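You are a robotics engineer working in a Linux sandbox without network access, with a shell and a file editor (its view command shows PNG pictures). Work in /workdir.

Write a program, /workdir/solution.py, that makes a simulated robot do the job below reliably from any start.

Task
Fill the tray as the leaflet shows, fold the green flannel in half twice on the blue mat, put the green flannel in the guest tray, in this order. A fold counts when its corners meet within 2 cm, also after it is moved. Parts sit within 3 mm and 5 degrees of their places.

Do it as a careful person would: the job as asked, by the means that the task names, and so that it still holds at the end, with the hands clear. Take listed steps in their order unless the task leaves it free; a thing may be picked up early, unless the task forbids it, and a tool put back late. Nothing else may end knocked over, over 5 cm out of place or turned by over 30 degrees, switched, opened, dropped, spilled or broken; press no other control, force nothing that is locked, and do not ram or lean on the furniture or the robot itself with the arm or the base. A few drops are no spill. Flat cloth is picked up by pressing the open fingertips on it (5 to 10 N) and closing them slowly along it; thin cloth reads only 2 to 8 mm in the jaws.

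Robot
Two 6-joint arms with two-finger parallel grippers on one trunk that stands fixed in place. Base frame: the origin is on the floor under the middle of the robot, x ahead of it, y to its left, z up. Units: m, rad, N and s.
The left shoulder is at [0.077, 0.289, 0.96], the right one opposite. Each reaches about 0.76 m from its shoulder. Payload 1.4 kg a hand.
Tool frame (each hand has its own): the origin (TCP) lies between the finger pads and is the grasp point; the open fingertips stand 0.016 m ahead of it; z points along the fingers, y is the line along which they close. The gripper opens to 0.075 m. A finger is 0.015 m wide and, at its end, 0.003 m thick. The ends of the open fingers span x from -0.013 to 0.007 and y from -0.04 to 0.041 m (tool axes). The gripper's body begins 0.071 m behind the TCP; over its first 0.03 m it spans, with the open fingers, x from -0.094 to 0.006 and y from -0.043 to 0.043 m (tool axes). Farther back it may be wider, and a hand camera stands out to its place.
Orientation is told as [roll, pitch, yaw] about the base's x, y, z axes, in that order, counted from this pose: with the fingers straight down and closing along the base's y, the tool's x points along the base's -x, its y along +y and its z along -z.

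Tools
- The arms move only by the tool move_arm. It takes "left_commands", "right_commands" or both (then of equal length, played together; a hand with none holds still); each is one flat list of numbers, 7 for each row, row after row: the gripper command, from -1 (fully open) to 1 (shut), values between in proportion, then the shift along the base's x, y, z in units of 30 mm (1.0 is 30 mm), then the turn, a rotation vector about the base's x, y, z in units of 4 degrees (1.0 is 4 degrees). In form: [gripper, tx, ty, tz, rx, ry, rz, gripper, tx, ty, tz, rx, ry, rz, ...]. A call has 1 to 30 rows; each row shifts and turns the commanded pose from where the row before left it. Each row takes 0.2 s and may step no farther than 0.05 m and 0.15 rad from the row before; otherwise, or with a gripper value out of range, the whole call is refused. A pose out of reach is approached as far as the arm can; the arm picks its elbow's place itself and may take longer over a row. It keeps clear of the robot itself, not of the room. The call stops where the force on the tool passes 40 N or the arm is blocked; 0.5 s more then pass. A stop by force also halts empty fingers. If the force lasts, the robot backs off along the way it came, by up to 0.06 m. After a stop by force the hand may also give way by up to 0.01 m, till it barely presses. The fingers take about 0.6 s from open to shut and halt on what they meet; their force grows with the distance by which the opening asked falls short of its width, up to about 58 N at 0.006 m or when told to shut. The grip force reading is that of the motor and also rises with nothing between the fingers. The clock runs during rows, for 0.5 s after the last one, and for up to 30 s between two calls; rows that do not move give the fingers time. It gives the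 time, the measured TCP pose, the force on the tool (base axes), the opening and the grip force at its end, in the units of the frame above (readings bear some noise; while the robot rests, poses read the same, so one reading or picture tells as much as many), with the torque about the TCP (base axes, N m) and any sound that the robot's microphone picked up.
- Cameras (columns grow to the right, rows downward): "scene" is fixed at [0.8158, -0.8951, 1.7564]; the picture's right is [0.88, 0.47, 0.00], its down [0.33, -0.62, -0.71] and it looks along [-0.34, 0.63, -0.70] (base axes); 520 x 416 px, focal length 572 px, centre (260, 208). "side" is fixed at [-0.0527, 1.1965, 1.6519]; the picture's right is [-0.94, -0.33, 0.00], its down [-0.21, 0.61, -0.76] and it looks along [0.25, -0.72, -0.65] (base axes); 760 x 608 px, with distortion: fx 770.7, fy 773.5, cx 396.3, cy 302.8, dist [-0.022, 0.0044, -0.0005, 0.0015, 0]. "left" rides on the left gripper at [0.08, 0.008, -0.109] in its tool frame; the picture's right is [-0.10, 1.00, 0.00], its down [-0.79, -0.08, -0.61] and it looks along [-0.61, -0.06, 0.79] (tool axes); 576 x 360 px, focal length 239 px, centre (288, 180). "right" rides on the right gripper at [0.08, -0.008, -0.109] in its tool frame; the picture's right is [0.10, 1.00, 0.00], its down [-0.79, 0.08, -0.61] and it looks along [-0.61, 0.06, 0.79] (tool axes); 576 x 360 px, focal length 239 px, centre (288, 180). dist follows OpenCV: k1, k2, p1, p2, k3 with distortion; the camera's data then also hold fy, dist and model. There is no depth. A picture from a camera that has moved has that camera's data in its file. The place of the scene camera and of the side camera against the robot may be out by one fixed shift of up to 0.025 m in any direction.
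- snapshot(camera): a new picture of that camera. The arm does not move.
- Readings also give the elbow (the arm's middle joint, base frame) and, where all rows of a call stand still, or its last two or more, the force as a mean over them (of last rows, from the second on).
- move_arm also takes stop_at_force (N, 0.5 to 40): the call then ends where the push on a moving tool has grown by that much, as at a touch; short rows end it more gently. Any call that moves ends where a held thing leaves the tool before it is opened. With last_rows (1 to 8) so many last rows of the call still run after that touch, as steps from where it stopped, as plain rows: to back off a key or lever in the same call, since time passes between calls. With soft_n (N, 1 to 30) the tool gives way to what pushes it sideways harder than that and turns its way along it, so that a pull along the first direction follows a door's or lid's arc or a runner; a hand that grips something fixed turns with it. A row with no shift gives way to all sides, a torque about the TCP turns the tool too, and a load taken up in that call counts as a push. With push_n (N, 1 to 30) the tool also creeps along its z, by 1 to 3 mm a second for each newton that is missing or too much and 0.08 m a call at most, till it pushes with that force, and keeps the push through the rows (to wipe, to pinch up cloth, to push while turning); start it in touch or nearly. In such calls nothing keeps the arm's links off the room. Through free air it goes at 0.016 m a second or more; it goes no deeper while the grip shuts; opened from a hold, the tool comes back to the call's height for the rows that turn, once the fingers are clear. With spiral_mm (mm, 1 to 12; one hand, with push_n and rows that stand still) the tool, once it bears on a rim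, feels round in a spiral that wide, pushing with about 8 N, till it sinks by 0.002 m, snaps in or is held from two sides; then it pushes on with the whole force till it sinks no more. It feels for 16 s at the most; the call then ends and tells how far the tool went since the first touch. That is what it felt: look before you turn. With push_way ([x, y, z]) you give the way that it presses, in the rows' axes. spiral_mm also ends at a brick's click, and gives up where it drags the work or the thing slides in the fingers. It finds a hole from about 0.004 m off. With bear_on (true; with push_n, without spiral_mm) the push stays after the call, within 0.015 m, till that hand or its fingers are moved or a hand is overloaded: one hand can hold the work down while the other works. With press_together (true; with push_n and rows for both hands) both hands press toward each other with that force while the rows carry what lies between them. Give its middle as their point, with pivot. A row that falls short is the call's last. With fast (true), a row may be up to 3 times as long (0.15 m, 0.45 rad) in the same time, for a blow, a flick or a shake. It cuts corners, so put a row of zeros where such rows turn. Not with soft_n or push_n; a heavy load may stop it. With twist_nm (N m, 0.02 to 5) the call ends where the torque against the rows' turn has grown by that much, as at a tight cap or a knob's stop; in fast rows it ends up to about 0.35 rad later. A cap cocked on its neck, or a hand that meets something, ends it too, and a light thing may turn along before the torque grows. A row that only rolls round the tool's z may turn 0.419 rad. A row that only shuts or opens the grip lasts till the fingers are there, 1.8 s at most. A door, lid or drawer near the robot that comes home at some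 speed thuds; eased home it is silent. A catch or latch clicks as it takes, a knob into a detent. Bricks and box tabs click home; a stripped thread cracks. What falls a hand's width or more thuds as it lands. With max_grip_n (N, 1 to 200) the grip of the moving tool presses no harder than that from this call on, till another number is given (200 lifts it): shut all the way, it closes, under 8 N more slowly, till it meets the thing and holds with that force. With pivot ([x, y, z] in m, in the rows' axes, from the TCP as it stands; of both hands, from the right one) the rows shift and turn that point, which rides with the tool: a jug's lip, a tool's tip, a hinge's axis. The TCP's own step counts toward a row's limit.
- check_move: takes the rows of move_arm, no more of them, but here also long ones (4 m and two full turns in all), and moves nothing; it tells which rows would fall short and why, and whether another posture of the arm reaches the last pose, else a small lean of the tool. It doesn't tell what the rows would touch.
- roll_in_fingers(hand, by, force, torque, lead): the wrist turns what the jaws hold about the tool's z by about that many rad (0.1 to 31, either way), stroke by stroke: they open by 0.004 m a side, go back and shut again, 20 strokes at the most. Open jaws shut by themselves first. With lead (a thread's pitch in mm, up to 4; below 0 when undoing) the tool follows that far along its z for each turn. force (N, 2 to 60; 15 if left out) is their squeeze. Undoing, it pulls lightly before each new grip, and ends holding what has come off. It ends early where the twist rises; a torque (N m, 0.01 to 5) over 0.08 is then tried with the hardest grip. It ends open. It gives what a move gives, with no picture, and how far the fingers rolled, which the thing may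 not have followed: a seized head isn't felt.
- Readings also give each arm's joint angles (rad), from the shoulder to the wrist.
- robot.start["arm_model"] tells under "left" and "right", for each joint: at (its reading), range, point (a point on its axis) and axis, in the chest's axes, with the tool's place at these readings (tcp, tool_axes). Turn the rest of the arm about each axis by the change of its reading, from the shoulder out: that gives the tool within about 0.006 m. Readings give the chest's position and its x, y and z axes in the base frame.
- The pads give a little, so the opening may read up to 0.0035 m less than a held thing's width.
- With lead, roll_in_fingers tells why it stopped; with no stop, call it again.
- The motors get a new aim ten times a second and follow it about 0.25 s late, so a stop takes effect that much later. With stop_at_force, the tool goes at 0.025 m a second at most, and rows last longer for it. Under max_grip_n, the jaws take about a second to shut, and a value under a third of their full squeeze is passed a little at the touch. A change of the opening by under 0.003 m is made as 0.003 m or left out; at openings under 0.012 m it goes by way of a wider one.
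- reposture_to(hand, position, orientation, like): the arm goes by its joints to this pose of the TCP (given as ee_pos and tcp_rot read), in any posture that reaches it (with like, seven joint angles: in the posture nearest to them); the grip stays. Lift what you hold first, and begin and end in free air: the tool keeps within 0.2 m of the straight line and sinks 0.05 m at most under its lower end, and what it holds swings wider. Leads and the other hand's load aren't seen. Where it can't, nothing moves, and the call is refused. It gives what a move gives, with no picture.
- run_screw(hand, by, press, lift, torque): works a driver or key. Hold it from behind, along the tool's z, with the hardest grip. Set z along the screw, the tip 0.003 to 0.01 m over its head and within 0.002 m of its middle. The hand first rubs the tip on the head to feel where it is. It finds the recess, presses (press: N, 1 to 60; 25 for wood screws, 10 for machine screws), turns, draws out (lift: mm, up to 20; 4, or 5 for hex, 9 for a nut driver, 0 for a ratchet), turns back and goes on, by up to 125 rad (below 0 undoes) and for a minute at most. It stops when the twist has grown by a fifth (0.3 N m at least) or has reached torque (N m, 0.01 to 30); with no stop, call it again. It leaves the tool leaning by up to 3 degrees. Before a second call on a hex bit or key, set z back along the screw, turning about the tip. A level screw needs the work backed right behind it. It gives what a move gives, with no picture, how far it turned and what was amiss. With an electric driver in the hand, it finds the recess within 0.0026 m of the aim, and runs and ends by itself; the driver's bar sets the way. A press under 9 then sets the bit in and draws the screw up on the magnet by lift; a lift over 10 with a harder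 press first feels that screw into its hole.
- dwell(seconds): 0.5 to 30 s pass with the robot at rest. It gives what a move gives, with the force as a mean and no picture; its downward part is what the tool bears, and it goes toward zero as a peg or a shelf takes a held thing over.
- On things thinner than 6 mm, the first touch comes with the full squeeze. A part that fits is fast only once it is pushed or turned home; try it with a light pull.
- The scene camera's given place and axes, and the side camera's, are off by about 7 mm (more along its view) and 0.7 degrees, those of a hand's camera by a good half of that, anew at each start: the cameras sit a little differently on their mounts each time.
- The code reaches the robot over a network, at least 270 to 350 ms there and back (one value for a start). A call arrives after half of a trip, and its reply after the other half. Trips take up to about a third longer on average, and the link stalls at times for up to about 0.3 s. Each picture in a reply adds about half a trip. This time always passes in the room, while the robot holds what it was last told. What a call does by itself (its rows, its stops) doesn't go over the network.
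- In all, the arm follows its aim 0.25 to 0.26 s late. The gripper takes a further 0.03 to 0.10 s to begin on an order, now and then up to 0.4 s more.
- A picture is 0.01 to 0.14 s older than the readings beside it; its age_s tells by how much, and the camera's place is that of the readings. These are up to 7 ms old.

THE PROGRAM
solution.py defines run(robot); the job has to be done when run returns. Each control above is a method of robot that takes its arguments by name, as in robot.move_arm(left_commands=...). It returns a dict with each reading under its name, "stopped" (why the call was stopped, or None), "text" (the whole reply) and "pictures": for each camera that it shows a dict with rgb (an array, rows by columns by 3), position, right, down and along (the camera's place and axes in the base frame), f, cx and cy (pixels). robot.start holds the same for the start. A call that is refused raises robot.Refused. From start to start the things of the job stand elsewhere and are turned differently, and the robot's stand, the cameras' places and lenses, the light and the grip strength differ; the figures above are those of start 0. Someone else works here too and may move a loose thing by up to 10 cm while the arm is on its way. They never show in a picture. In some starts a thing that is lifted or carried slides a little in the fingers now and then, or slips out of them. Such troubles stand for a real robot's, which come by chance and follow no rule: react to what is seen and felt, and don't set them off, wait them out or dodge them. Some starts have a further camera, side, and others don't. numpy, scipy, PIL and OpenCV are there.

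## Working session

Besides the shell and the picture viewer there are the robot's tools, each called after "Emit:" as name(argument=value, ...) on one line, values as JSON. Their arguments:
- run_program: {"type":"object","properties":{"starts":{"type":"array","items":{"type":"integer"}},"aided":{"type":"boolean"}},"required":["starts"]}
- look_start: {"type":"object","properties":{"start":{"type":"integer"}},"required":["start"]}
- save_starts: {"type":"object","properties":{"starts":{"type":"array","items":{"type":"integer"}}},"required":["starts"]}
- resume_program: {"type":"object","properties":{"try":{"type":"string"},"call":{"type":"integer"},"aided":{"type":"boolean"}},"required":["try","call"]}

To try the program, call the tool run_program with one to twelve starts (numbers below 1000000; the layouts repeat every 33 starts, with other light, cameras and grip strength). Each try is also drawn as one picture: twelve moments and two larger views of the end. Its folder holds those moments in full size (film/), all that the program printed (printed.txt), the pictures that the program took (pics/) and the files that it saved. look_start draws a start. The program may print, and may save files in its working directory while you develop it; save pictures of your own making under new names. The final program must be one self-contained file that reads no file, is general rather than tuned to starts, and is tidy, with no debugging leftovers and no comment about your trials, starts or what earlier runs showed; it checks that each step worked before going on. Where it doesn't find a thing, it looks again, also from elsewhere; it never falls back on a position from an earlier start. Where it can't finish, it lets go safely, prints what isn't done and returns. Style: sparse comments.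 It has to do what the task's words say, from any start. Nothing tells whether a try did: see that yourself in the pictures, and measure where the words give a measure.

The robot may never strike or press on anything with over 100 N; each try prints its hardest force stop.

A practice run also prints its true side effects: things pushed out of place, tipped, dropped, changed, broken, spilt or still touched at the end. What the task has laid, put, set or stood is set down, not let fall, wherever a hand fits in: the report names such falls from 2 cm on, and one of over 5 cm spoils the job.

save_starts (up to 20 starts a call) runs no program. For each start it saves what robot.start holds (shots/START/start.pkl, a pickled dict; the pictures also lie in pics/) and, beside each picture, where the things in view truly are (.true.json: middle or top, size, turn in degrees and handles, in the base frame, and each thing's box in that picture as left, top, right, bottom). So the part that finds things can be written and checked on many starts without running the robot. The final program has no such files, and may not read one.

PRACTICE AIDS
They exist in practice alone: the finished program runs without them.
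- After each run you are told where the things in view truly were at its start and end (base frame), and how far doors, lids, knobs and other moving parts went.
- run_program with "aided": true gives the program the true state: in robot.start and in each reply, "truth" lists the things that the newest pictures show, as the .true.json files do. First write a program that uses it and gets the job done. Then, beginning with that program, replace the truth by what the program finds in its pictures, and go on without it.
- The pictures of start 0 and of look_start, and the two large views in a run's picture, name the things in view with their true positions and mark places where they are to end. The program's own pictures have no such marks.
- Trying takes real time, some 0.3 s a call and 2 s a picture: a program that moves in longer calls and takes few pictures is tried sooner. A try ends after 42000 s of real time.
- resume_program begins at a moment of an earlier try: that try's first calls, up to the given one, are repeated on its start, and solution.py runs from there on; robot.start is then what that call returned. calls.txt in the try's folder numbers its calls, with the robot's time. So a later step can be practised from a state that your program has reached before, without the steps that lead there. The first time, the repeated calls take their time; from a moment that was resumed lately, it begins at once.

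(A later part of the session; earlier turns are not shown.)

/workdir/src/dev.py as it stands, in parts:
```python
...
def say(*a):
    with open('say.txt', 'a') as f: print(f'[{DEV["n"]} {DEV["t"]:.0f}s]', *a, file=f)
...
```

Emit:
run_program(starts=[0,2,4,5,10,15,18,31], aided=true)

```text
start 0: the program ran to its end; ended at 1163 s after 411 calls; force stops 0; side effects: none; picture: runs/024_start0/film.png
truly, at the start (base frame, m): green mini bottle middle [0.665, -0.061, 0.781], turned 22.0 degrees; orange mini bottle middle [0.614, -0.189, 0.781], turned -105.0 degrees; pink mini bottle middle [0.569, -0.277, 0.781], turned 121.0 degrees; mini toothpaste middle [0.668, -0.148, 0.782], turned 118.0 degrees; teal dish middle [0.326, -0.172, 0.749], turned -90.0 degrees; lilac soap middle [0.413, -0.186, 0.751], turned -32.0 degrees; china pot middle [0.439, -0.294, 0.762], turned -32.0 degrees; red votive candle middle [0.5, -0.188, 0.754], turned 49.0 degrees; bamboo lid middle [0.354, -0.287, 0.753], turned 105.0 degrees; green flannel middle [0.51, 0.286, 0.764], its own corners [[0.596, 0.283, 0.748], [0.507, 0.253, 0.743], [0.554, 0.227, 0.76], [0.446, 0.427, 0.744]], 22% lying open; blue mat top [0.48, 0.425, 0.74], turned 90.0 degrees; guest tray top [0.398, 0.0, 0.748], turned -90.0 degrees; guest tray middle [0.455, 0.0, 0.754], turned -90.0 degrees
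truly, at the end (base frame, m): green mini bottle middle [0.665, -0.061, 0.781], turned 22.0 degrees; orange mini bottle middle [0.614, -0.189, 0.781], turned -105.0 degrees; pink mini bottle middle [0.569, -0.277, 0.781], turned 121.0 degrees; mini toothpaste middle [0.668, -0.148, 0.782], turned 118.0 degrees; teal dish middle [0.326, -0.172, 0.749], turned -90.0 degrees; lilac soap middle [0.413, -0.186, 0.751], turned -32.0 degrees; china pot middle [0.439, -0.294, 0.762], turned -32.0 degrees; red votive candle middle [0.5, -0.188, 0.754], turned 49.0 degrees; bamboo lid middle [0.354, -0.287, 0.753], turned 105.0 degrees; green flannel middle [0.569, 0.494, 0.766], its own corners [[0.472, 0.514, 0.753], [0.526, 0.572, 0.747], [0.497, 0.483, 0.779], [0.492, 0.505, 0.775]], 17% lying open; blue mat top [0.48, 0.425, 0.74], turned 90.0 degrees; guest tray top [0.398, 0.0, 0.748], turned -90.0 degrees; yellow t-shirt middle [0.783, 0.585, 0.764], its own corners (two of the hem, then the upper outer ends) [[0.757, 0.537, 0.742], [0.726, 0.603, 0.742], [0.752, 0.632, 0.741], [0.84, 0.506, 0.746]], the middle of its top edge [0.779, 0.635, 0.75], 26% lying open; folded cream t-shirt middle [0.449, 0.804, 0.77], turned -89.0 degrees; folded pink t-shirt middle [0.446, 0.811, 0.79], turned -90.0 degrees; folded blue t-shirt middle [0.453, 0.808, 0.75], turned -91.0 degrees

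start 2: the program ran to its end; ended at 1280 s after 446 calls; force stops 0; side effects: none; picture: runs/024_start2/film.png
truly, at the start (base frame, m): green mini bottle middle [0.484, -0.312, 0.781], turned 25.0 degrees; orange mini bottle middle [0.557, -0.269, 0.781], turned 180.0 degrees; pink mini bottle middle [0.586, -0.36, 0.781], turned -149.0 degrees; mini toothpaste middle [0.378, -0.36, 0.782], turned -60.0 degrees; teal dish middle [0.289, -0.229, 0.749], turned -91.0 degrees; lilac soap middle [0.36, -0.208, 0.751], turned -96.0 degrees; china pot middle [0.312, -0.322, 0.762], turned 76.0 degrees; red votive candle middle [0.61, -0.131, 0.754], turned -76.0 degrees; bamboo lid middle [0.473, -0.238, 0.753], turned 68.0 degrees; green flannel middle [0.465, 0.23, 0.764], its own corners [[0.541, 0.268, 0.754], [0.481, 0.2, 0.744], [0.532, 0.205, 0.761], [0.343, 0.319, 0.743]], 23% lying open; blue mat top [0.43, 0.375, 0.74], turned 90.0 degrees; guest tray top [0.348, -0.05, 0.748], turned -90.0 degrees; guest tray middle [0.405, -0.05, 0.754], turned -90.0 degrees
truly, at the end (base frame, m): green mini bottle middle [0.484, -0.312, 0.781], turned 25.0 degrees; orange mini bottle middle [0.557, -0.269, 0.781], turned 180.0 degrees; pink mini bottle middle [0.586, -0.36, 0.781], turned -149.0 degrees; mini toothpaste middle [0.378, -0.36, 0.782], turned -60.0 degrees; teal dish middle [0.289, -0.229, 0.749], turned -91.0 degrees; lilac soap middle [0.36, -0.208, 0.751], turned -96.0 degrees; china pot middle [0.312, -0.322, 0.762], turned 76.0 degrees; red votive candle middle [0.61, -0.131, 0.754], turned -76.0 degrees; bamboo lid middle [0.473, -0.238, 0.753], turned 68.0 degrees; green flannel middle [0.482, 0.327, 0.756],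 its own corners [[0.52, 0.156, 0.75], [0.51, 0.2, 0.765], [0.399, 0.379, 0.743], [0.456, 0.443, 0.774]], 33% lying open; blue mat top [0.43, 0.375, 0.74], turned 90.0 degrees; guest tray top [0.348, -0.05, 0.748], turned -90.0 degrees; yellow t-shirt middle [0.733, 0.535, 0.764], its own corners (two of the hem, then the upper outer ends) [[0.707, 0.487, 0.742], [0.676, 0.553, 0.742], [0.702, 0.582, 0.741], [0.79, 0.456, 0.746]], the middle of its top edge [0.729, 0.585, 0.75], 26% lying open; folded cream t-shirt middle [0.399, 0.754, 0.77], turned -89.0 degrees; folded pink t-shirt middle [0.396, 0.761, 0.79], turned -90.0 degrees; folded blue t-shirt middle [0.403, 0.758, 0.75], turned -91.0 degrees

start 4: the program ran to its end; ended at 1153 s after 377 calls; force stops 0; side effects: none; picture: runs/024_start4/film.png
truly, at the start (base frame, m): green mini bottle middle [0.486, -0.259, 0.781], turned 156.0 degrees; orange mini bottle middle [0.667, -0.344, 0.781], turned 94.0 degrees; pink mini bottle middle [0.305, -0.247, 0.781], turned -176.0 degrees; mini toothpaste middle [0.657, -0.404, 0.782], turned -177.0 degrees; teal dish middle [0.395, -0.266, 0.749], turned 89.0 degrees; lilac soap middle [0.43, -0.352, 0.751], turned 29.0 degrees; china pot middle [0.601, -0.32, 0.762], turned 166.0 degrees; red votive candle middle [0.512, -0.409, 0.754], turned 168.0 degrees; bamboo lid middle [0.345, -0.372, 0.753], turned -112.0 degrees; green flannel middle [0.526, 0.157, 0.764], its own corners [[0.612, 0.175, 0.749], [0.527, 0.133, 0.743], [0.583, 0.119, 0.752], [0.439, 0.28, 0.743]], 21% lying open; blue mat top [0.48, 0.325, 0.74], turned 90.0 degrees; guest tray top [0.398, -0.1, 0.748], turned -90.0 degrees; guest tray middle [0.455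, -0.1, 0.754], turned -90.0 degrees
truly, at the end (base frame, m): green mini bottle middle [0.486, -0.259, 0.781], turned 156.0 degrees; orange mini bottle middle [0.667, -0.344, 0.781], turned 94.0 degrees; pink mini bottle middle [0.305, -0.247, 0.781], turned -176.0 degrees; mini toothpaste middle [0.657, -0.404, 0.782], turned -177.0 degrees; teal dish middle [0.395, -0.266, 0.749], turned 89.0 degrees; lilac soap middle [0.43, -0.352, 0.751], turned 29.0 degrees; china pot middle [0.601, -0.32, 0.762], turned 166.0 degrees; red votive candle middle [0.512, -0.409, 0.754], turned 168.0 degrees; bamboo lid middle [0.345, -0.372, 0.753], turned -112.0 degrees; green flannel middle [0.444, 0.301, 0.745], its own corners [[0.294, 0.146, 0.743], [0.528, 0.142, 0.764], [0.501, 0.447, 0.75], [0.3, 0.463, 0.749]], 84% lying open; blue mat top [0.48, 0.325, 0.74], turned 90.0 degrees; guest tray top [0.398, -0.1, 0.748], turned -90.0 degrees; guest tray middle [0.455, -0.1, 0.754], turned -90.0 degrees

start 5: the program ran to its end; ended at 1217 s after 406 calls; force stops 0; side effects: none; picture: runs/024_start5/film.png
truly, at the start (base frame, m): green mini bottle middle [0.535, -0.169, 0.781], turned -31.0 degrees; orange mini bottle middle [0.682, -0.115, 0.781], turned -180.0 degrees; pink mini bottle middle [0.537, -0.244, 0.781], turned 113.0 degrees; mini toothpaste middle [0.612, -0.108, 0.782], turned 159.0 degrees; teal dish middle [0.383, -0.125, 0.749], turned 84.0 degrees; lilac soap middle [0.465, -0.142, 0.751], turned -88.0 degrees; china pot middle [0.461, -0.227, 0.762], turned -163.0 degrees; red votive candle middle [0.656, -0.214, 0.754], turned -156.0 degrees; bamboo lid middle [0.348, -0.223, 0.753], turned 81.0 degrees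; green flannel middle [0.527, 0.393, 0.766], its own corners [[0.6, 0.493, 0.743], [0.539, 0.367, 0.743], [0.591, 0.388, 0.763], [0.418, 0.483, 0.743]], 26% lying open; blue mat top [0.53, 0.475, 0.74], turned 90.0 degrees; guest tray top [0.448, 0.05, 0.748], turned -90.0 degrees; guest tray middle [0.505, 0.05, 0.754], turned -90.0 degrees
truly, at the end (base frame, m): green mini bottle middle [0.535, -0.169, 0.781], turned -31.0 degrees; orange mini bottle middle [0.682, -0.115, 0.781], turned -180.0 degrees; pink mini bottle middle [0.537, -0.244, 0.781], turned 113.0 degrees; mini toothpaste middle [0.612, -0.108, 0.782], turned 159.0 degrees; teal dish middle [0.383, -0.125, 0.749], turned 84.0 degrees; lilac soap middle [0.465, -0.142, 0.751], turned -88.0 degrees; china pot middle [0.461, -0.227, 0.762], turned -163.0 degrees; red votive candle middle [0.656, -0.214, 0.754], turned -156.0 degrees; bamboo lid middle [0.348, -0.223, 0.753], turned 81.0 degrees; green flannel middle [0.455, 0.046, 0.762], its own corners [[0.373, -0.011, 0.762], [0.379, -0.017, 0.765], [0.369, -0.021, 0.751], [0.39, -0.044, 0.754]], 26% lying open; blue mat top [0.53, 0.475, 0.74], turned 90.0 degrees; guest tray top [0.455, 0.051, 0.748], turned -91.0 degrees; folded pink t-shirt middle [0.496, 0.861, 0.79], turned -90.0 degrees; folded cream t-shirt middle [0.499, 0.854, 0.77], turned -89.0 degrees

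start 10: the program ran to its end; ended at 1152 s after 389 calls; force stops 0; side effects: none; picture: runs/024_start10/film.png
truly, at the start (base frame, m): green mini bottle middle [0.602, -0.314, 0.781], turned -179.0 degrees; orange mini bottle middle [0.532, -0.281, 0.781], turned 100.0 degrees; pink mini bottle middle [0.293, -0.266, 0.781], turned -176.0 degrees; mini toothpaste middle [0.406, -0.165, 0.782], turned 78.0 degrees; teal dish middle [0.247, -0.172, 0.749], turned -66.0 degrees; lilac soap middle [0.341, -0.172, 0.751], turned -158.0 degrees; china pot middle [0.466, -0.261, 0.762], turned -29.0 degrees; red votive candle middle [0.522, -0.183, 0.754], turned 86.0 degrees; bamboo lid middle [0.228, -0.276, 0.753], turned -104.0 degrees; green flannel middle [0.469, 0.302, 0.764], its own corners [[0.552, 0.327, 0.744], [0.474, 0.277, 0.743], [0.534, 0.274, 0.76], [0.374, 0.419, 0.745]], 21% lying open; blue mat top [0.43, 0.425, 0.74], turned 90.0 degrees; guest tray top [0.348, 0.0, 0.748], turned -90.0 degrees; guest tray middle [0.405, 0.0, 0.754], turned -90.0 degrees
truly, at the end (base frame, m): green mini bottle middle [0.602, -0.314, 0.781], turned -179.0 degrees; orange mini bottle middle [0.532, -0.281, 0.781], turned 100.0 degrees; pink mini bottle middle [0.293, -0.266, 0.781], turned -176.0 degrees; mini toothpaste middle [0.406, -0.165, 0.782], turned 78.0 degrees; teal dish middle [0.247, -0.172, 0.749], turned -66.0 degrees; lilac soap middle [0.341, -0.172, 0.751], turned -158.0 degrees; china pot middle [0.466, -0.261, 0.762], turned -29.0 degrees; red votive candle middle [0.522, -0.183, 0.754], turned 86.0 degrees; bamboo lid middle [0.228, -0.276, 0.753], turned -104.0 degrees; green flannel middle [0.352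, 0.286, 0.76], its own corners [[0.314, 0.187, 0.743], [0.341, 0.405, 0.743], [0.42, 0.373, 0.749], [0.326, 0.208, 0.806]], 24% lying open; blue mat top [0.43, 0.425, 0.74], turned 90.0 degrees; guest tray top [0.348, 0.0, 0.748], turned -90.0 degrees; folded pink t-shirt middle [0.395, 0.811, 0.79], turned -90.0 degrees; folded cream t-shirt middle [0.399, 0.804, 0.77], turned -89.0 degrees; folded blue t-shirt middle [0.402, 0.808, 0.75], turned -91.0 degrees

start 15: the program ran to its end; ended at 1219 s after 437 calls; force stops 0; side effects: none; picture: runs/024_start15/film.png
truly, at the start (base frame, m): green mini bottle middle [0.448, -0.092, 0.781], turned -130.0 degrees; orange mini bottle middle [0.381, -0.175, 0.781], turned -68.0 degrees; pink mini bottle middle [0.194, -0.051, 0.781], turned -68.0 degrees; mini toothpaste middle [0.523, -0.159, 0.782], turned -101.0 degrees; teal dish middle [0.32, -0.084, 0.749], turned 1.0 degrees; lilac soap middle [0.201, -0.198, 0.751], turned -156.0 degrees; china pot middle [0.305, -0.204, 0.762], turned 17.0 degrees; red votive candle middle [0.515, -0.053, 0.754], turned -26.0 degrees; bamboo lid middle [0.22, -0.13, 0.753], turned 7.0 degrees; green flannel middle [0.456, 0.425, 0.765], its own corners [[0.562, 0.461, 0.744], [0.457, 0.39, 0.744], [0.496, 0.349, 0.746], [0.377, 0.564, 0.745]], 24% lying open; blue mat top [0.38, 0.525, 0.74], turned 90.0 degrees; guest tray top [0.298, 0.1, 0.748], turned -90.0 degrees; guest tray middle [0.355, 0.1, 0.754], turned -90.0 degrees
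truly, at the end (base frame, m): green mini bottle middle [0.448, -0.092, 0.781], turned -130.0 degrees; orange mini bottle middle [0.381, -0.175, 0.781], turned -68.0 degrees; pink mini bottle middle [0.194, -0.051, 0.781], turned -68.0 degrees; mini toothpaste middle [0.523, -0.159, 0.782], turned -101.0 degrees; teal dish middle [0.32, -0.084, 0.749], turned 1.0 degrees; lilac soap middle [0.201, -0.198, 0.751], turned -156.0 degrees; china pot middle [0.305, -0.204, 0.762], turned 17.0 degrees; red votive candle middle [0.515, -0.053, 0.754], turned -26.0 degrees; bamboo lid middle [0.22, -0.13, 0.753], turned 7.0 degrees; green flannel middle [0.426, 0.393, 0.747], its own corners [[0.389, 0.527, 0.748], [0.329, 0.556, 0.751], [0.306, 0.257, 0.743], [0.416, 0.232, 0.748]], 58% lying open; blue mat top [0.38, 0.525, 0.74], turned 90.0 degrees; guest tray top [0.298, 0.1, 0.748], turned -90.0 degrees; yellow t-shirt middle [0.682, 0.685, 0.764], its own corners (two of the hem, then the upper outer ends) [[0.656, 0.637, 0.742], [0.625, 0.703, 0.742], [0.651, 0.732, 0.741], [0.739, 0.606, 0.746]], the middle of its top edge [0.678, 0.736, 0.75], 26% lying open; folded cream t-shirt middle [0.349, 0.904, 0.77], turned -89.0 degrees; folded pink t-shirt middle [0.345, 0.911, 0.79], turned -90.0 degrees; folded blue t-shirt middle [0.352, 0.908, 0.75], turned -91.0 degrees

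start 18: the program ran to its end; ended at 1162 s after 386 calls; force stops 0; side effects: none; picture: runs/024_start18/film.png
truly, at the start (base frame, m): green mini bottle middle [0.362, -0.352, 0.781], turned -119.0 degrees; orange mini bottle middle [0.528, -0.388, 0.781], turned 168.0 degrees; pink mini bottle middle [0.501, -0.314, 0.781], turned 33.0 degrees; mini toothpaste middle [0.514, -0.245, 0.782], turned -159.0 degrees; teal dish middle [0.261, -0.274, 0.749], turned -111.0 degrees; lilac soap middle [0.588, -0.278, 0.751], turned 97.0 degrees; china pot middle [0.3, -0.433, 0.762], turned 31.0 degrees; red votive candle middle [0.619, -0.373, 0.754], turned 3.0 degrees; bamboo lid middle [0.389, -0.283, 0.753], turned -143.0 degrees; green flannel middle [0.48, 0.215, 0.763], its own corners [[0.553, 0.305, 0.744], [0.493, 0.182, 0.743], [0.546, 0.185, 0.751], [0.366, 0.314, 0.743]], 24% lying open; blue mat top [0.43, 0.325, 0.74], turned 90.0 degrees; guest tray top [0.348, -0.1, 0.748], turned -90.0 degrees; guest tray middle [0.405, -0.1, 0.754], turned -90.0 degrees
truly, at the end (base frame, m): green mini bottle middle [0.362, -0.352, 0.781], turned -119.0 degrees; orange mini bottle middle [0.528, -0.388, 0.781], turned 168.0 degrees; pink mini bottle middle [0.501, -0.314, 0.781], turned 33.0 degrees; mini toothpaste middle [0.514, -0.245, 0.782], turned -159.0 degrees; teal dish middle [0.261, -0.274, 0.749], turned -111.0 degrees; lilac soap middle [0.588, -0.278, 0.751], turned 97.0 degrees; china pot middle [0.3, -0.433, 0.762], turned 31.0 degrees; red votive candle middle [0.619, -0.373, 0.754], turned 3.0 degrees; bamboo lid middle [0.389, -0.283, 0.753], turned -143.0 degrees; green flannel middle [0.435, 0.297,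 0.745], its own corners [[0.461, 0.155, 0.749], [0.466, 0.44, 0.748], [0.315, 0.461, 0.747], [0.291, 0.147, 0.743]], 76% lying open; blue mat top [0.43, 0.325, 0.74], turned 90.0 degrees; guest tray top [0.348, -0.1, 0.748], turned -90.0 degrees; yellow t-shirt middle [0.733, 0.485, 0.764], its own corners (two of the hem, then the upper outer ends) [[0.707, 0.437, 0.742], [0.676, 0.503, 0.742], [0.702, 0.532, 0.741], [0.79, 0.406, 0.746]], the middle of its top edge [0.729, 0.535, 0.75], 26% lying open; folded cream t-shirt middle [0.399, 0.704, 0.77], turned -89.0 degrees; folded pink t-shirt middle [0.396, 0.711, 0.79], turned -90.0 degrees; folded blue t-shirt middle [0.403, 0.708, 0.75], turned -91.0 degrees

start 31: the program ran to its end; ended at 1195 s after 411 calls; force stops 0; side effects: none; picture: runs/024_start31/film.png
truly, at the start (base frame, m): green mini bottle middle [0.588, -0.173, 0.781], turned -10.0 degrees; orange mini bottle middle [0.545, -0.077, 0.781], turned 97.0 degrees; pink mini bottle middle [0.664, -0.101, 0.781], turned 84.0 degrees; mini toothpaste middle [0.676, 0.07, 0.782], turned 18.0 degrees; teal dish middle [0.339, -0.072, 0.749], turned -15.0 degrees; lilac soap middle [0.489, -0.175, 0.751], turned 145.0 degrees; china pot middle [0.479, -0.091, 0.762], turned -15.0 degrees; red votive candle middle [0.599, -0.119, 0.754], turned -83.0 degrees; bamboo lid middle [0.319, -0.154, 0.753], turned -102.0 degrees; green flannel middle [0.427, 0.426, 0.763], its own corners [[0.511, 0.504, 0.744], [0.443, 0.394, 0.743], [0.493, 0.394, 0.751], [0.313, 0.527, 0.743]], 24% lying open; blue mat top [0.48, 0.525, 0.74], turned 90.0 degrees; guest tray top [0.398, 0.1, 0.748], turned -90.0 degrees; guest tray middle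 [0.455, 0.1, 0.754], turned -90.0 degrees
truly, at the end (base frame, m): green mini bottle middle [0.588, -0.173, 0.781], turned -10.0 degrees; orange mini bottle middle [0.545, -0.077, 0.781], turned 97.0 degrees; pink mini bottle middle [0.664, -0.101, 0.781], turned 84.0 degrees; mini toothpaste middle [0.676, 0.07, 0.782], turned 18.0 degrees; teal dish middle [0.339, -0.072, 0.749], turned -15.0 degrees; lilac soap middle [0.489, -0.175, 0.751], turned 145.0 degrees; china pot middle [0.479, -0.091, 0.762], turned -15.0 degrees; red votive candle middle [0.599, -0.119, 0.754], turned -83.0 degrees; bamboo lid middle [0.319, -0.154, 0.753], turned -102.0 degrees; green flannel middle [0.449, 0.416, 0.759], its own corners [[0.452, 0.52, 0.797], [0.531, 0.271, 0.752], [0.438, 0.312, 0.746], [0.496, 0.562, 0.748]], 29% lying open; blue mat top [0.48, 0.525, 0.74], turned 90.0 degrees; guest tray top [0.398, 0.1, 0.748], turned -90.0 degrees; yellow t-shirt middle [0.782, 0.685, 0.764], its own corners (two of the hem, then the upper outer ends) [[0.756, 0.637, 0.742], [0.725, 0.703, 0.742], [0.751, 0.733, 0.741], [0.839, 0.606, 0.746]], the middle of its top edge [0.778, 0.736, 0.75], 26% lying open; folded cream t-shirt middle [0.449, 0.904, 0.77], turned -89.0 degrees; folded pink t-shirt middle [0.445, 0.911, 0.79], turned -90.0 degrees; folded blue t-shirt middle [0.452, 0.908, 0.75], turned -91.0 degrees
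```

```bash
cd /workdir && cat > tools/n4.py <<'E'
import sys,glob,re
for d in sorted(glob.glob(f'/workdir/runs/{sys.argv[1]}_start*'),key=lambda d:int(d.split('start')[-1])):
    print('\n==',d.split('start')[-1],end='')
    for l in open(d+'/say.txt'):
        m=re.match(r'\[(\d+) (\d+)s\] (.*)',l)
        if not m: print('!!',l.strip()[:80],end=' '); continue
        t=m[3]; w=t.split()
        hold=re.findall(r'\| ([lr]) (\d) \((.*?)\) w([\d.]+)',t)
        H=lambda h:next((f"{k}:{int(sum(float(x)**2 for x in v.split(','))**.5)}" for a,k,v,o in hold if a==h),'')
        if w[0]=='SURVEY':
            a=re.match(r'SURVEY (None|\[.*?\]) (\d+)',t); print(f"\n {m[1]} a{int(a[2])//10}{'' if a[1]=='None' else ' EDGE'}",end=' ')
        elif w[0]=='length': print(f"len{w[1]}{'t' if w[2]=='True' else 'r'}",end=' ')
        elif t.startswith('tail ('): print('c' if w[3]=='True' else 'x','' if w[4][0]=='1' else ('+' if '1' in w[4] else '-'),sep='',end='')
        elif t.startswith('tail taken'): print(' R'+H('r'),end=' ')
        elif t.startswith('apex ('): print('apex'+w[3][0],end=' ')
        elif t.startswith('apex taken'): print('L'+H('l'),end=' ')
        elif w[0]=='TROUBLE': print('TR:'+' '.join(t.split('[')[0].split()[1:])[-34:],end=' ')
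        elif w[0]=='laid': print('laid'+('?' if 'None' in t.split('|')[0] else ''),end=' ')
        elif w[0] in('F1','F2','F3'): print(w[0],end=' ')
        elif w[0]=='STOP' and 'held thing' not in t: print('STOP',t[-70:],end=' ')
E
python3 tools/n4.py 024
```

```text
== 0
 32 a22 len331r c R1:5 apexT L0:1 
 74 a77 EDGE laid F1 F2 F3 
 155 a28 len151t TR:no corner hangs clear 
 175 a31 len307r c R0:124 apexF TR:ot pinch the flannel where it lies 
 210 a28 len148t TR:no corner hangs clear 
 231 a27 len289r c R1:19 apexT L2:1 
 273 a74 EDGE laid F1 F2 F3 
 355 a28 len175t TR:no corner hangs clear 
 375 a23 len163r TR:no corner hangs clear 
 395 a25 TR:lannel does not hang from the hand 
== 2
 32 a23 len277r TR:no corner hangs clear 
 52 a47 len364t xc R3:15 apexT L2:5 
 100 a78 EDGE laid F1 F2 F3 
 181 a29 len271t TR:no corner hangs clear 
 201 a44 len292r c R3:3 apexF TR:ot pinch the flannel where it lies 
 236 a31 len271t TR:no corner hangs clear 
 256 a36 len208r TR:no corner hangs clear 
 276 a27 len175t TR:no corner hangs clear 
 296 a29 len178r TR:no corner hangs clear 
 316 a33 len271t TR:no corner hangs clear 
 336 a43 len343r xxc+c+c R1:12 apexT L0:9 
 396 a72 len361r c+c+xc R0:10 apexT L3:3 
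== 4
 32 a23 len322r xc R1:8 apexT L0:17 
 80 a89 EDGE laid F1 F2 F3 
 165 a28 len223t TR:no corner hangs clear 
 185 a28 len289r c R3:16 apexT TR:ot pinch the flannel where it lies 
 220 a39 len262t TR:no corner hangs clear 
 240 a42 len343r c R1:9 apexF TR:ot pinch the flannel where it lies 
 275 a37 len286t xxc R3:21 apexT L2:6 
 330 a77 len322r c R1:9 apexT L2:16 
 376 a88 EDGE TR:ot pinch the flannel where it lies 
== 5
 32 a27 len346r c R1:7 apexT L0:16 
 74 a71 len343r c R0:24 apexT L1:2 
 116 a83 EDGE laid F1 F2 F3 
 198 a30 len166t TR:no corner hangs clear 
 218 a27 len337r c+xx-x R3:59 apexT L0:9 
 275 a79 len346r xc-x R2:15 apexT L1:10 
 329 a71 EDGE laid laid F1 F2 F3 
== 10
 32 a23 len334r c R1:8 apexT L0:9 
 75 a83 EDGE laid STOP : the arm would meet the robot's body; short by 0.007 m and 0.0 rad)"] F1 F2 F3 
 159 a27 len304t c R1:5 apexT TR:ot pinch the flannel where it lies 
 195 a31 len166r TR:no corner hangs clear 
 216 a47 len298t xc R3:36 apexT TR:ot pinch the flannel where it lies 
 257 a25 len202r TR:no corner hangs clear 
 277 a35 len166t TR:no corner hangs clear 
 297 a23 len181r TR:no corner hangs clear 
 317 a31 len142t TR:no corner hangs clear 
 337 a29 len238r TR:no corner hangs clear 
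 357 a40 len286t c R3:13 apexT TR:ot pinch the flannel where it lies 
== 15
 32 a27 len298r c R1:28 apexT L0:17 
 74 a59 EDGE laid STOP : the arm would meet the robot's body; short by 0.006 m and 0.0 rad)"] F1 F2 F3 
 153 a27 len127t TR:no corner hangs clear 
 174 a23 len157r TR:no corner hangs clear 
 194 a28 len148t TR:no corner hangs clear 
 214 a20 len205r TR:no corner hangs clear 
 234 a34 len148t TR:no corner hangs clear 
 254 a26 len286r c R1:61 apexT L0:28 
 296 a35 len283t TR:no corner hangs clear 
 316 a37 len202r TR:no corner hangs clear 
 336 a35 len205t TR:no corner hangs clear 
 356 a37 len400r c R2:41 apexT L1:18 
 399 a65 len385r c R3:37 apexT L0:3 
== 18
 36 a23 len385r xxc R1:7 apexT L0:17 
 90 a75 EDGE laid STOP : the arm would meet the robot's body; short by 0.003 m and 0.0 rad)"] F1 F2 F3 
 173 a27 TR:lannel does not hang from the hand 
 193 a30 TR:the flannel is not in the fingers 
 206 a34 len283t TR:no corner hangs clear 
 230 a44 len373r xc R1:13 apexT L0:9 
 278 a40 len295t c R1:30 apexT TR:ot pinch the flannel where it lies 
 313 a27 len310r c R3:89 apexF TR:ot pinch the flannel where it lies 
 348 a24 len313t c R0:16 apexT L1:1 
== 31
 32 a25 len379r c R1:3 apexT L0:14 
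 74 a79 len343r c+c-xx R0:51 apexT L1:2 
 131 a75 EDGE laid F1 F2 F3 
 212 a30 len145t TR:no corner hangs clear 
 232 a31 len271r TR:no corner hangs clear 
 252 a44 len274t TR:no corner hangs clear 
 272 a28 len283r TR:no corner hangs clear 
 292 a52 len301t xc R1:28 apexT L2:2 
 340 a71 len235r TR:no corner hangs clear 
 360 a30 len304r xxc R1:11 apexT L0:7 
```

```bash
cd /workdir && for s in 0 2 4 5 10 15 18 31; do echo == $s; grep -E "\] (TUNE|F1|F2|F3|still)" runs/024_start$s/say.txt | sed "s/| T.*//; s/[{}']//g; s/TUNE//; s/ s\]/]/" | cut -c1-120; done
```

```text
== 0
[74 201s]  sh2: 0.026, sh3: 0.0, flip: 1.0
[100 272s] F1 T-B (9,3,7) T-B (-6,-15,5) B moved ((3,-4),(1,-2))
[110 300s] still corner (318,209) (1,6) 
[119 318s] F2 T,B,T ((5,1),(6,5),(2,1)) z (3,9,23,16) max 8
[141 375s] F3 T,B,T ((-1,3),(-5,5),(-2,0)) z (11,17,30,24) max 7
[273 771s]  sh2: 0.026, sh3: 0.0, flip: 1.0
[300 845s] F1 T-B (22,-7,17) T-B (-11,-18,2) B moved ((-20,-0),(3,0))
[310 873s] still corner (281,213) (-1,3) 
[319 896s] F2 T,B,T ((24,-9),(10,8),(2,10)) z (3,18,23,9) max 29
[341 968s] F3 T,B,T ((15,-9),(9,3),(9,0)) z (11,21,35,26) max 17
== 2
[100 268s]  sh2: 0.0, sh3: 0.03, flip: 1.0
[126 333s] F1 T-B (-3,9,9) T-B (0,-7,11) B moved ((-1,-5),(-2,-2))
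[136 362s] still corner (287,174) (2,19) 
[145 380s] F2 T,B,T ((-2,10),(4,16),(8,-3)) z (3,11,28,20) max 19
[167 434s] F3 T,B,T ((-5,-4),(-11,5),(5,-16)) z (11,18,33,25) max 26
== 4
[80 218s]  sh2: 0.0, sh3: 0.0, flip: 1.0
[110 298s] F1 T-B (7,2,11) T-B (-6,-13,2) B moved ((2,-1),(7,1))
[120 334s] still corner (294,354) (-18,-1) 
[129 353s] F2 T,B,T ((7,-1),(9,99),(4,87)) z (3,11,25,18) max 100
[151 422s] F3 T,B,T ((-26,-41),(-44,-30),(-44,-45)) z (10,11,34,32) max 63
[376 1151s]  sh2: 0.026, sh3: 0.03, flip: 1.0
== 5
[116 328s]  sh2: 0.0, sh3: 0.0, flip: -1.0
[142 414s] F1 T-B (23,-3,6) T-B (17,-14,7) B moved ((-2,-5),(-1,-1))
[152 449s] still corner (360,227) (-0,15) 
[161 467s] F2 T,B,T ((21,-6),(6,5),(24,1)) z (3,9,28,27) max 24
[184 525s] F3 T,B,T ((10,-30),(9,-103),(12,-82)) z (15,11,11,11) max 103
[329 999s]  sh2: 0.0, sh3: 0.03, flip: 1.0
[359 1077s] F1 T-B (25,1,8) T-B (3,-17,-1) B moved ((8,-4),(5,-6))
[369 1111s] still corner (372,206) (-1,5) 
[378 1130s] F2 T,B,T ((24,0),(5,22),(-3,22)) z (3,8,19,13) max 35
[400 1197s] F3 T,B,T ((21,-23),(10,4),(4,10)) z (11,14,25,22) max 37
== 10
[75 208s]  sh2: 0.026, sh3: 0.0, flip: 1.0
[103 279s] F1 T-B (11,6,12) T-B (-2,-16,5) B moved ((-1,-4),(-5,-0))
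[113 308s] still corner (269,193) (1,5) 
[122 332s] F2 T,B,T ((11,5),(6,16),(7,11)) z (5,11,39,33) max 17
[145 393s] F3 T,B,T ((9,-20),(0,4),(8,-9)) z (11,16,28,26) max 26
== 15
[74 188s]  sh2: 0.026, sh3: 0.0, flip: 1.0
[102 260s] F1 T-B (13,-3,22) T-B (-6,-18,11) B moved ((-8,-1),(1,-1))
[112 289s] still corner (259,280) (1,3) 
[121 307s] F2 T,B,T ((13,-2),(10,5),(65,22)) z (3,24,34,14) max 69
[143 369s] F3 T,B,T ((-17,-22),(-17,-23),(-16,-29)) z (10,16,31,20) max 33
== 18
[90 262s]  sh2: 0.0, sh3: 0.03, flip: -1.0
[118 338s] F1 T-B (11,3,20) T-B (-5,-20,6) B moved ((-2,-2),(-0,2))
[128 372s] still corner (267,167) (-0,14) 
[137 390s] F2 T,B,T ((8,4),(6,13),(5,6)) z (3,10,39,33) max 14
[159 447s] F3 T,B,T ((-72,-57),(-67,-83),(-64,-64)) z (26,16,11,11) max 107
== 31
[131 361s]  sh2: 0.0, sh3: 0.03, flip: 1.0
[157 423s] F1 T-B (17,-8,6) T-B (-5,-17,14) B moved ((-1,1),(1,2))
[167 458s] still corner (309,259) (-2,11) 
[176 475s] F2 T,B,T ((15,-7),(9,12),(9,4)) z (3,9,42,13) max 20
[198 536s] F3 T,B,T ((10,-7),(22,9),(14,3)) z (11,18,39,23) max 24
```

```bash
cd /workdir; ls; wc -l src/*.py; cat mk.sh
```

```text
__pycache__
mk.sh
pics
runs
shots
solution.py
src
src_v1
start0
tools
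v
   134 src/cam.py
   388 src/cloth.py
    64 src/dev.py
   241 src/kin.py
   149 src/outline.py
   364 src/rig.py
    30 src/setup.py
   279 src/world.py
    16 src/x1.py
    40 src/x2.py
   180 src/x3.py
    18 src/x3b.py
    42 src/x4.py
    25 src/x5.py
    21 src/x6.py
    24 src/x7.py
    45 src/x_base.py
    62 src/y0.py
    43 src/y1.py
    23 src/y2.py
    34 src/y3.py
    35 src/z0.py
    42 src/z1.py
    20 src/z2.py
    25 src/z3.py
    40 src/z4.py
    45 src/z5.py
  2429 total
#!/bin/bash
# usage: mk.sh part part ... (after the core)
cd /workdir; f=""; for n in kin cam world rig "$@"; do f="$f src/$n.py"; done; cat $f > solution.py; python3 -m py_compile solution.py && wc -l solution.py
```

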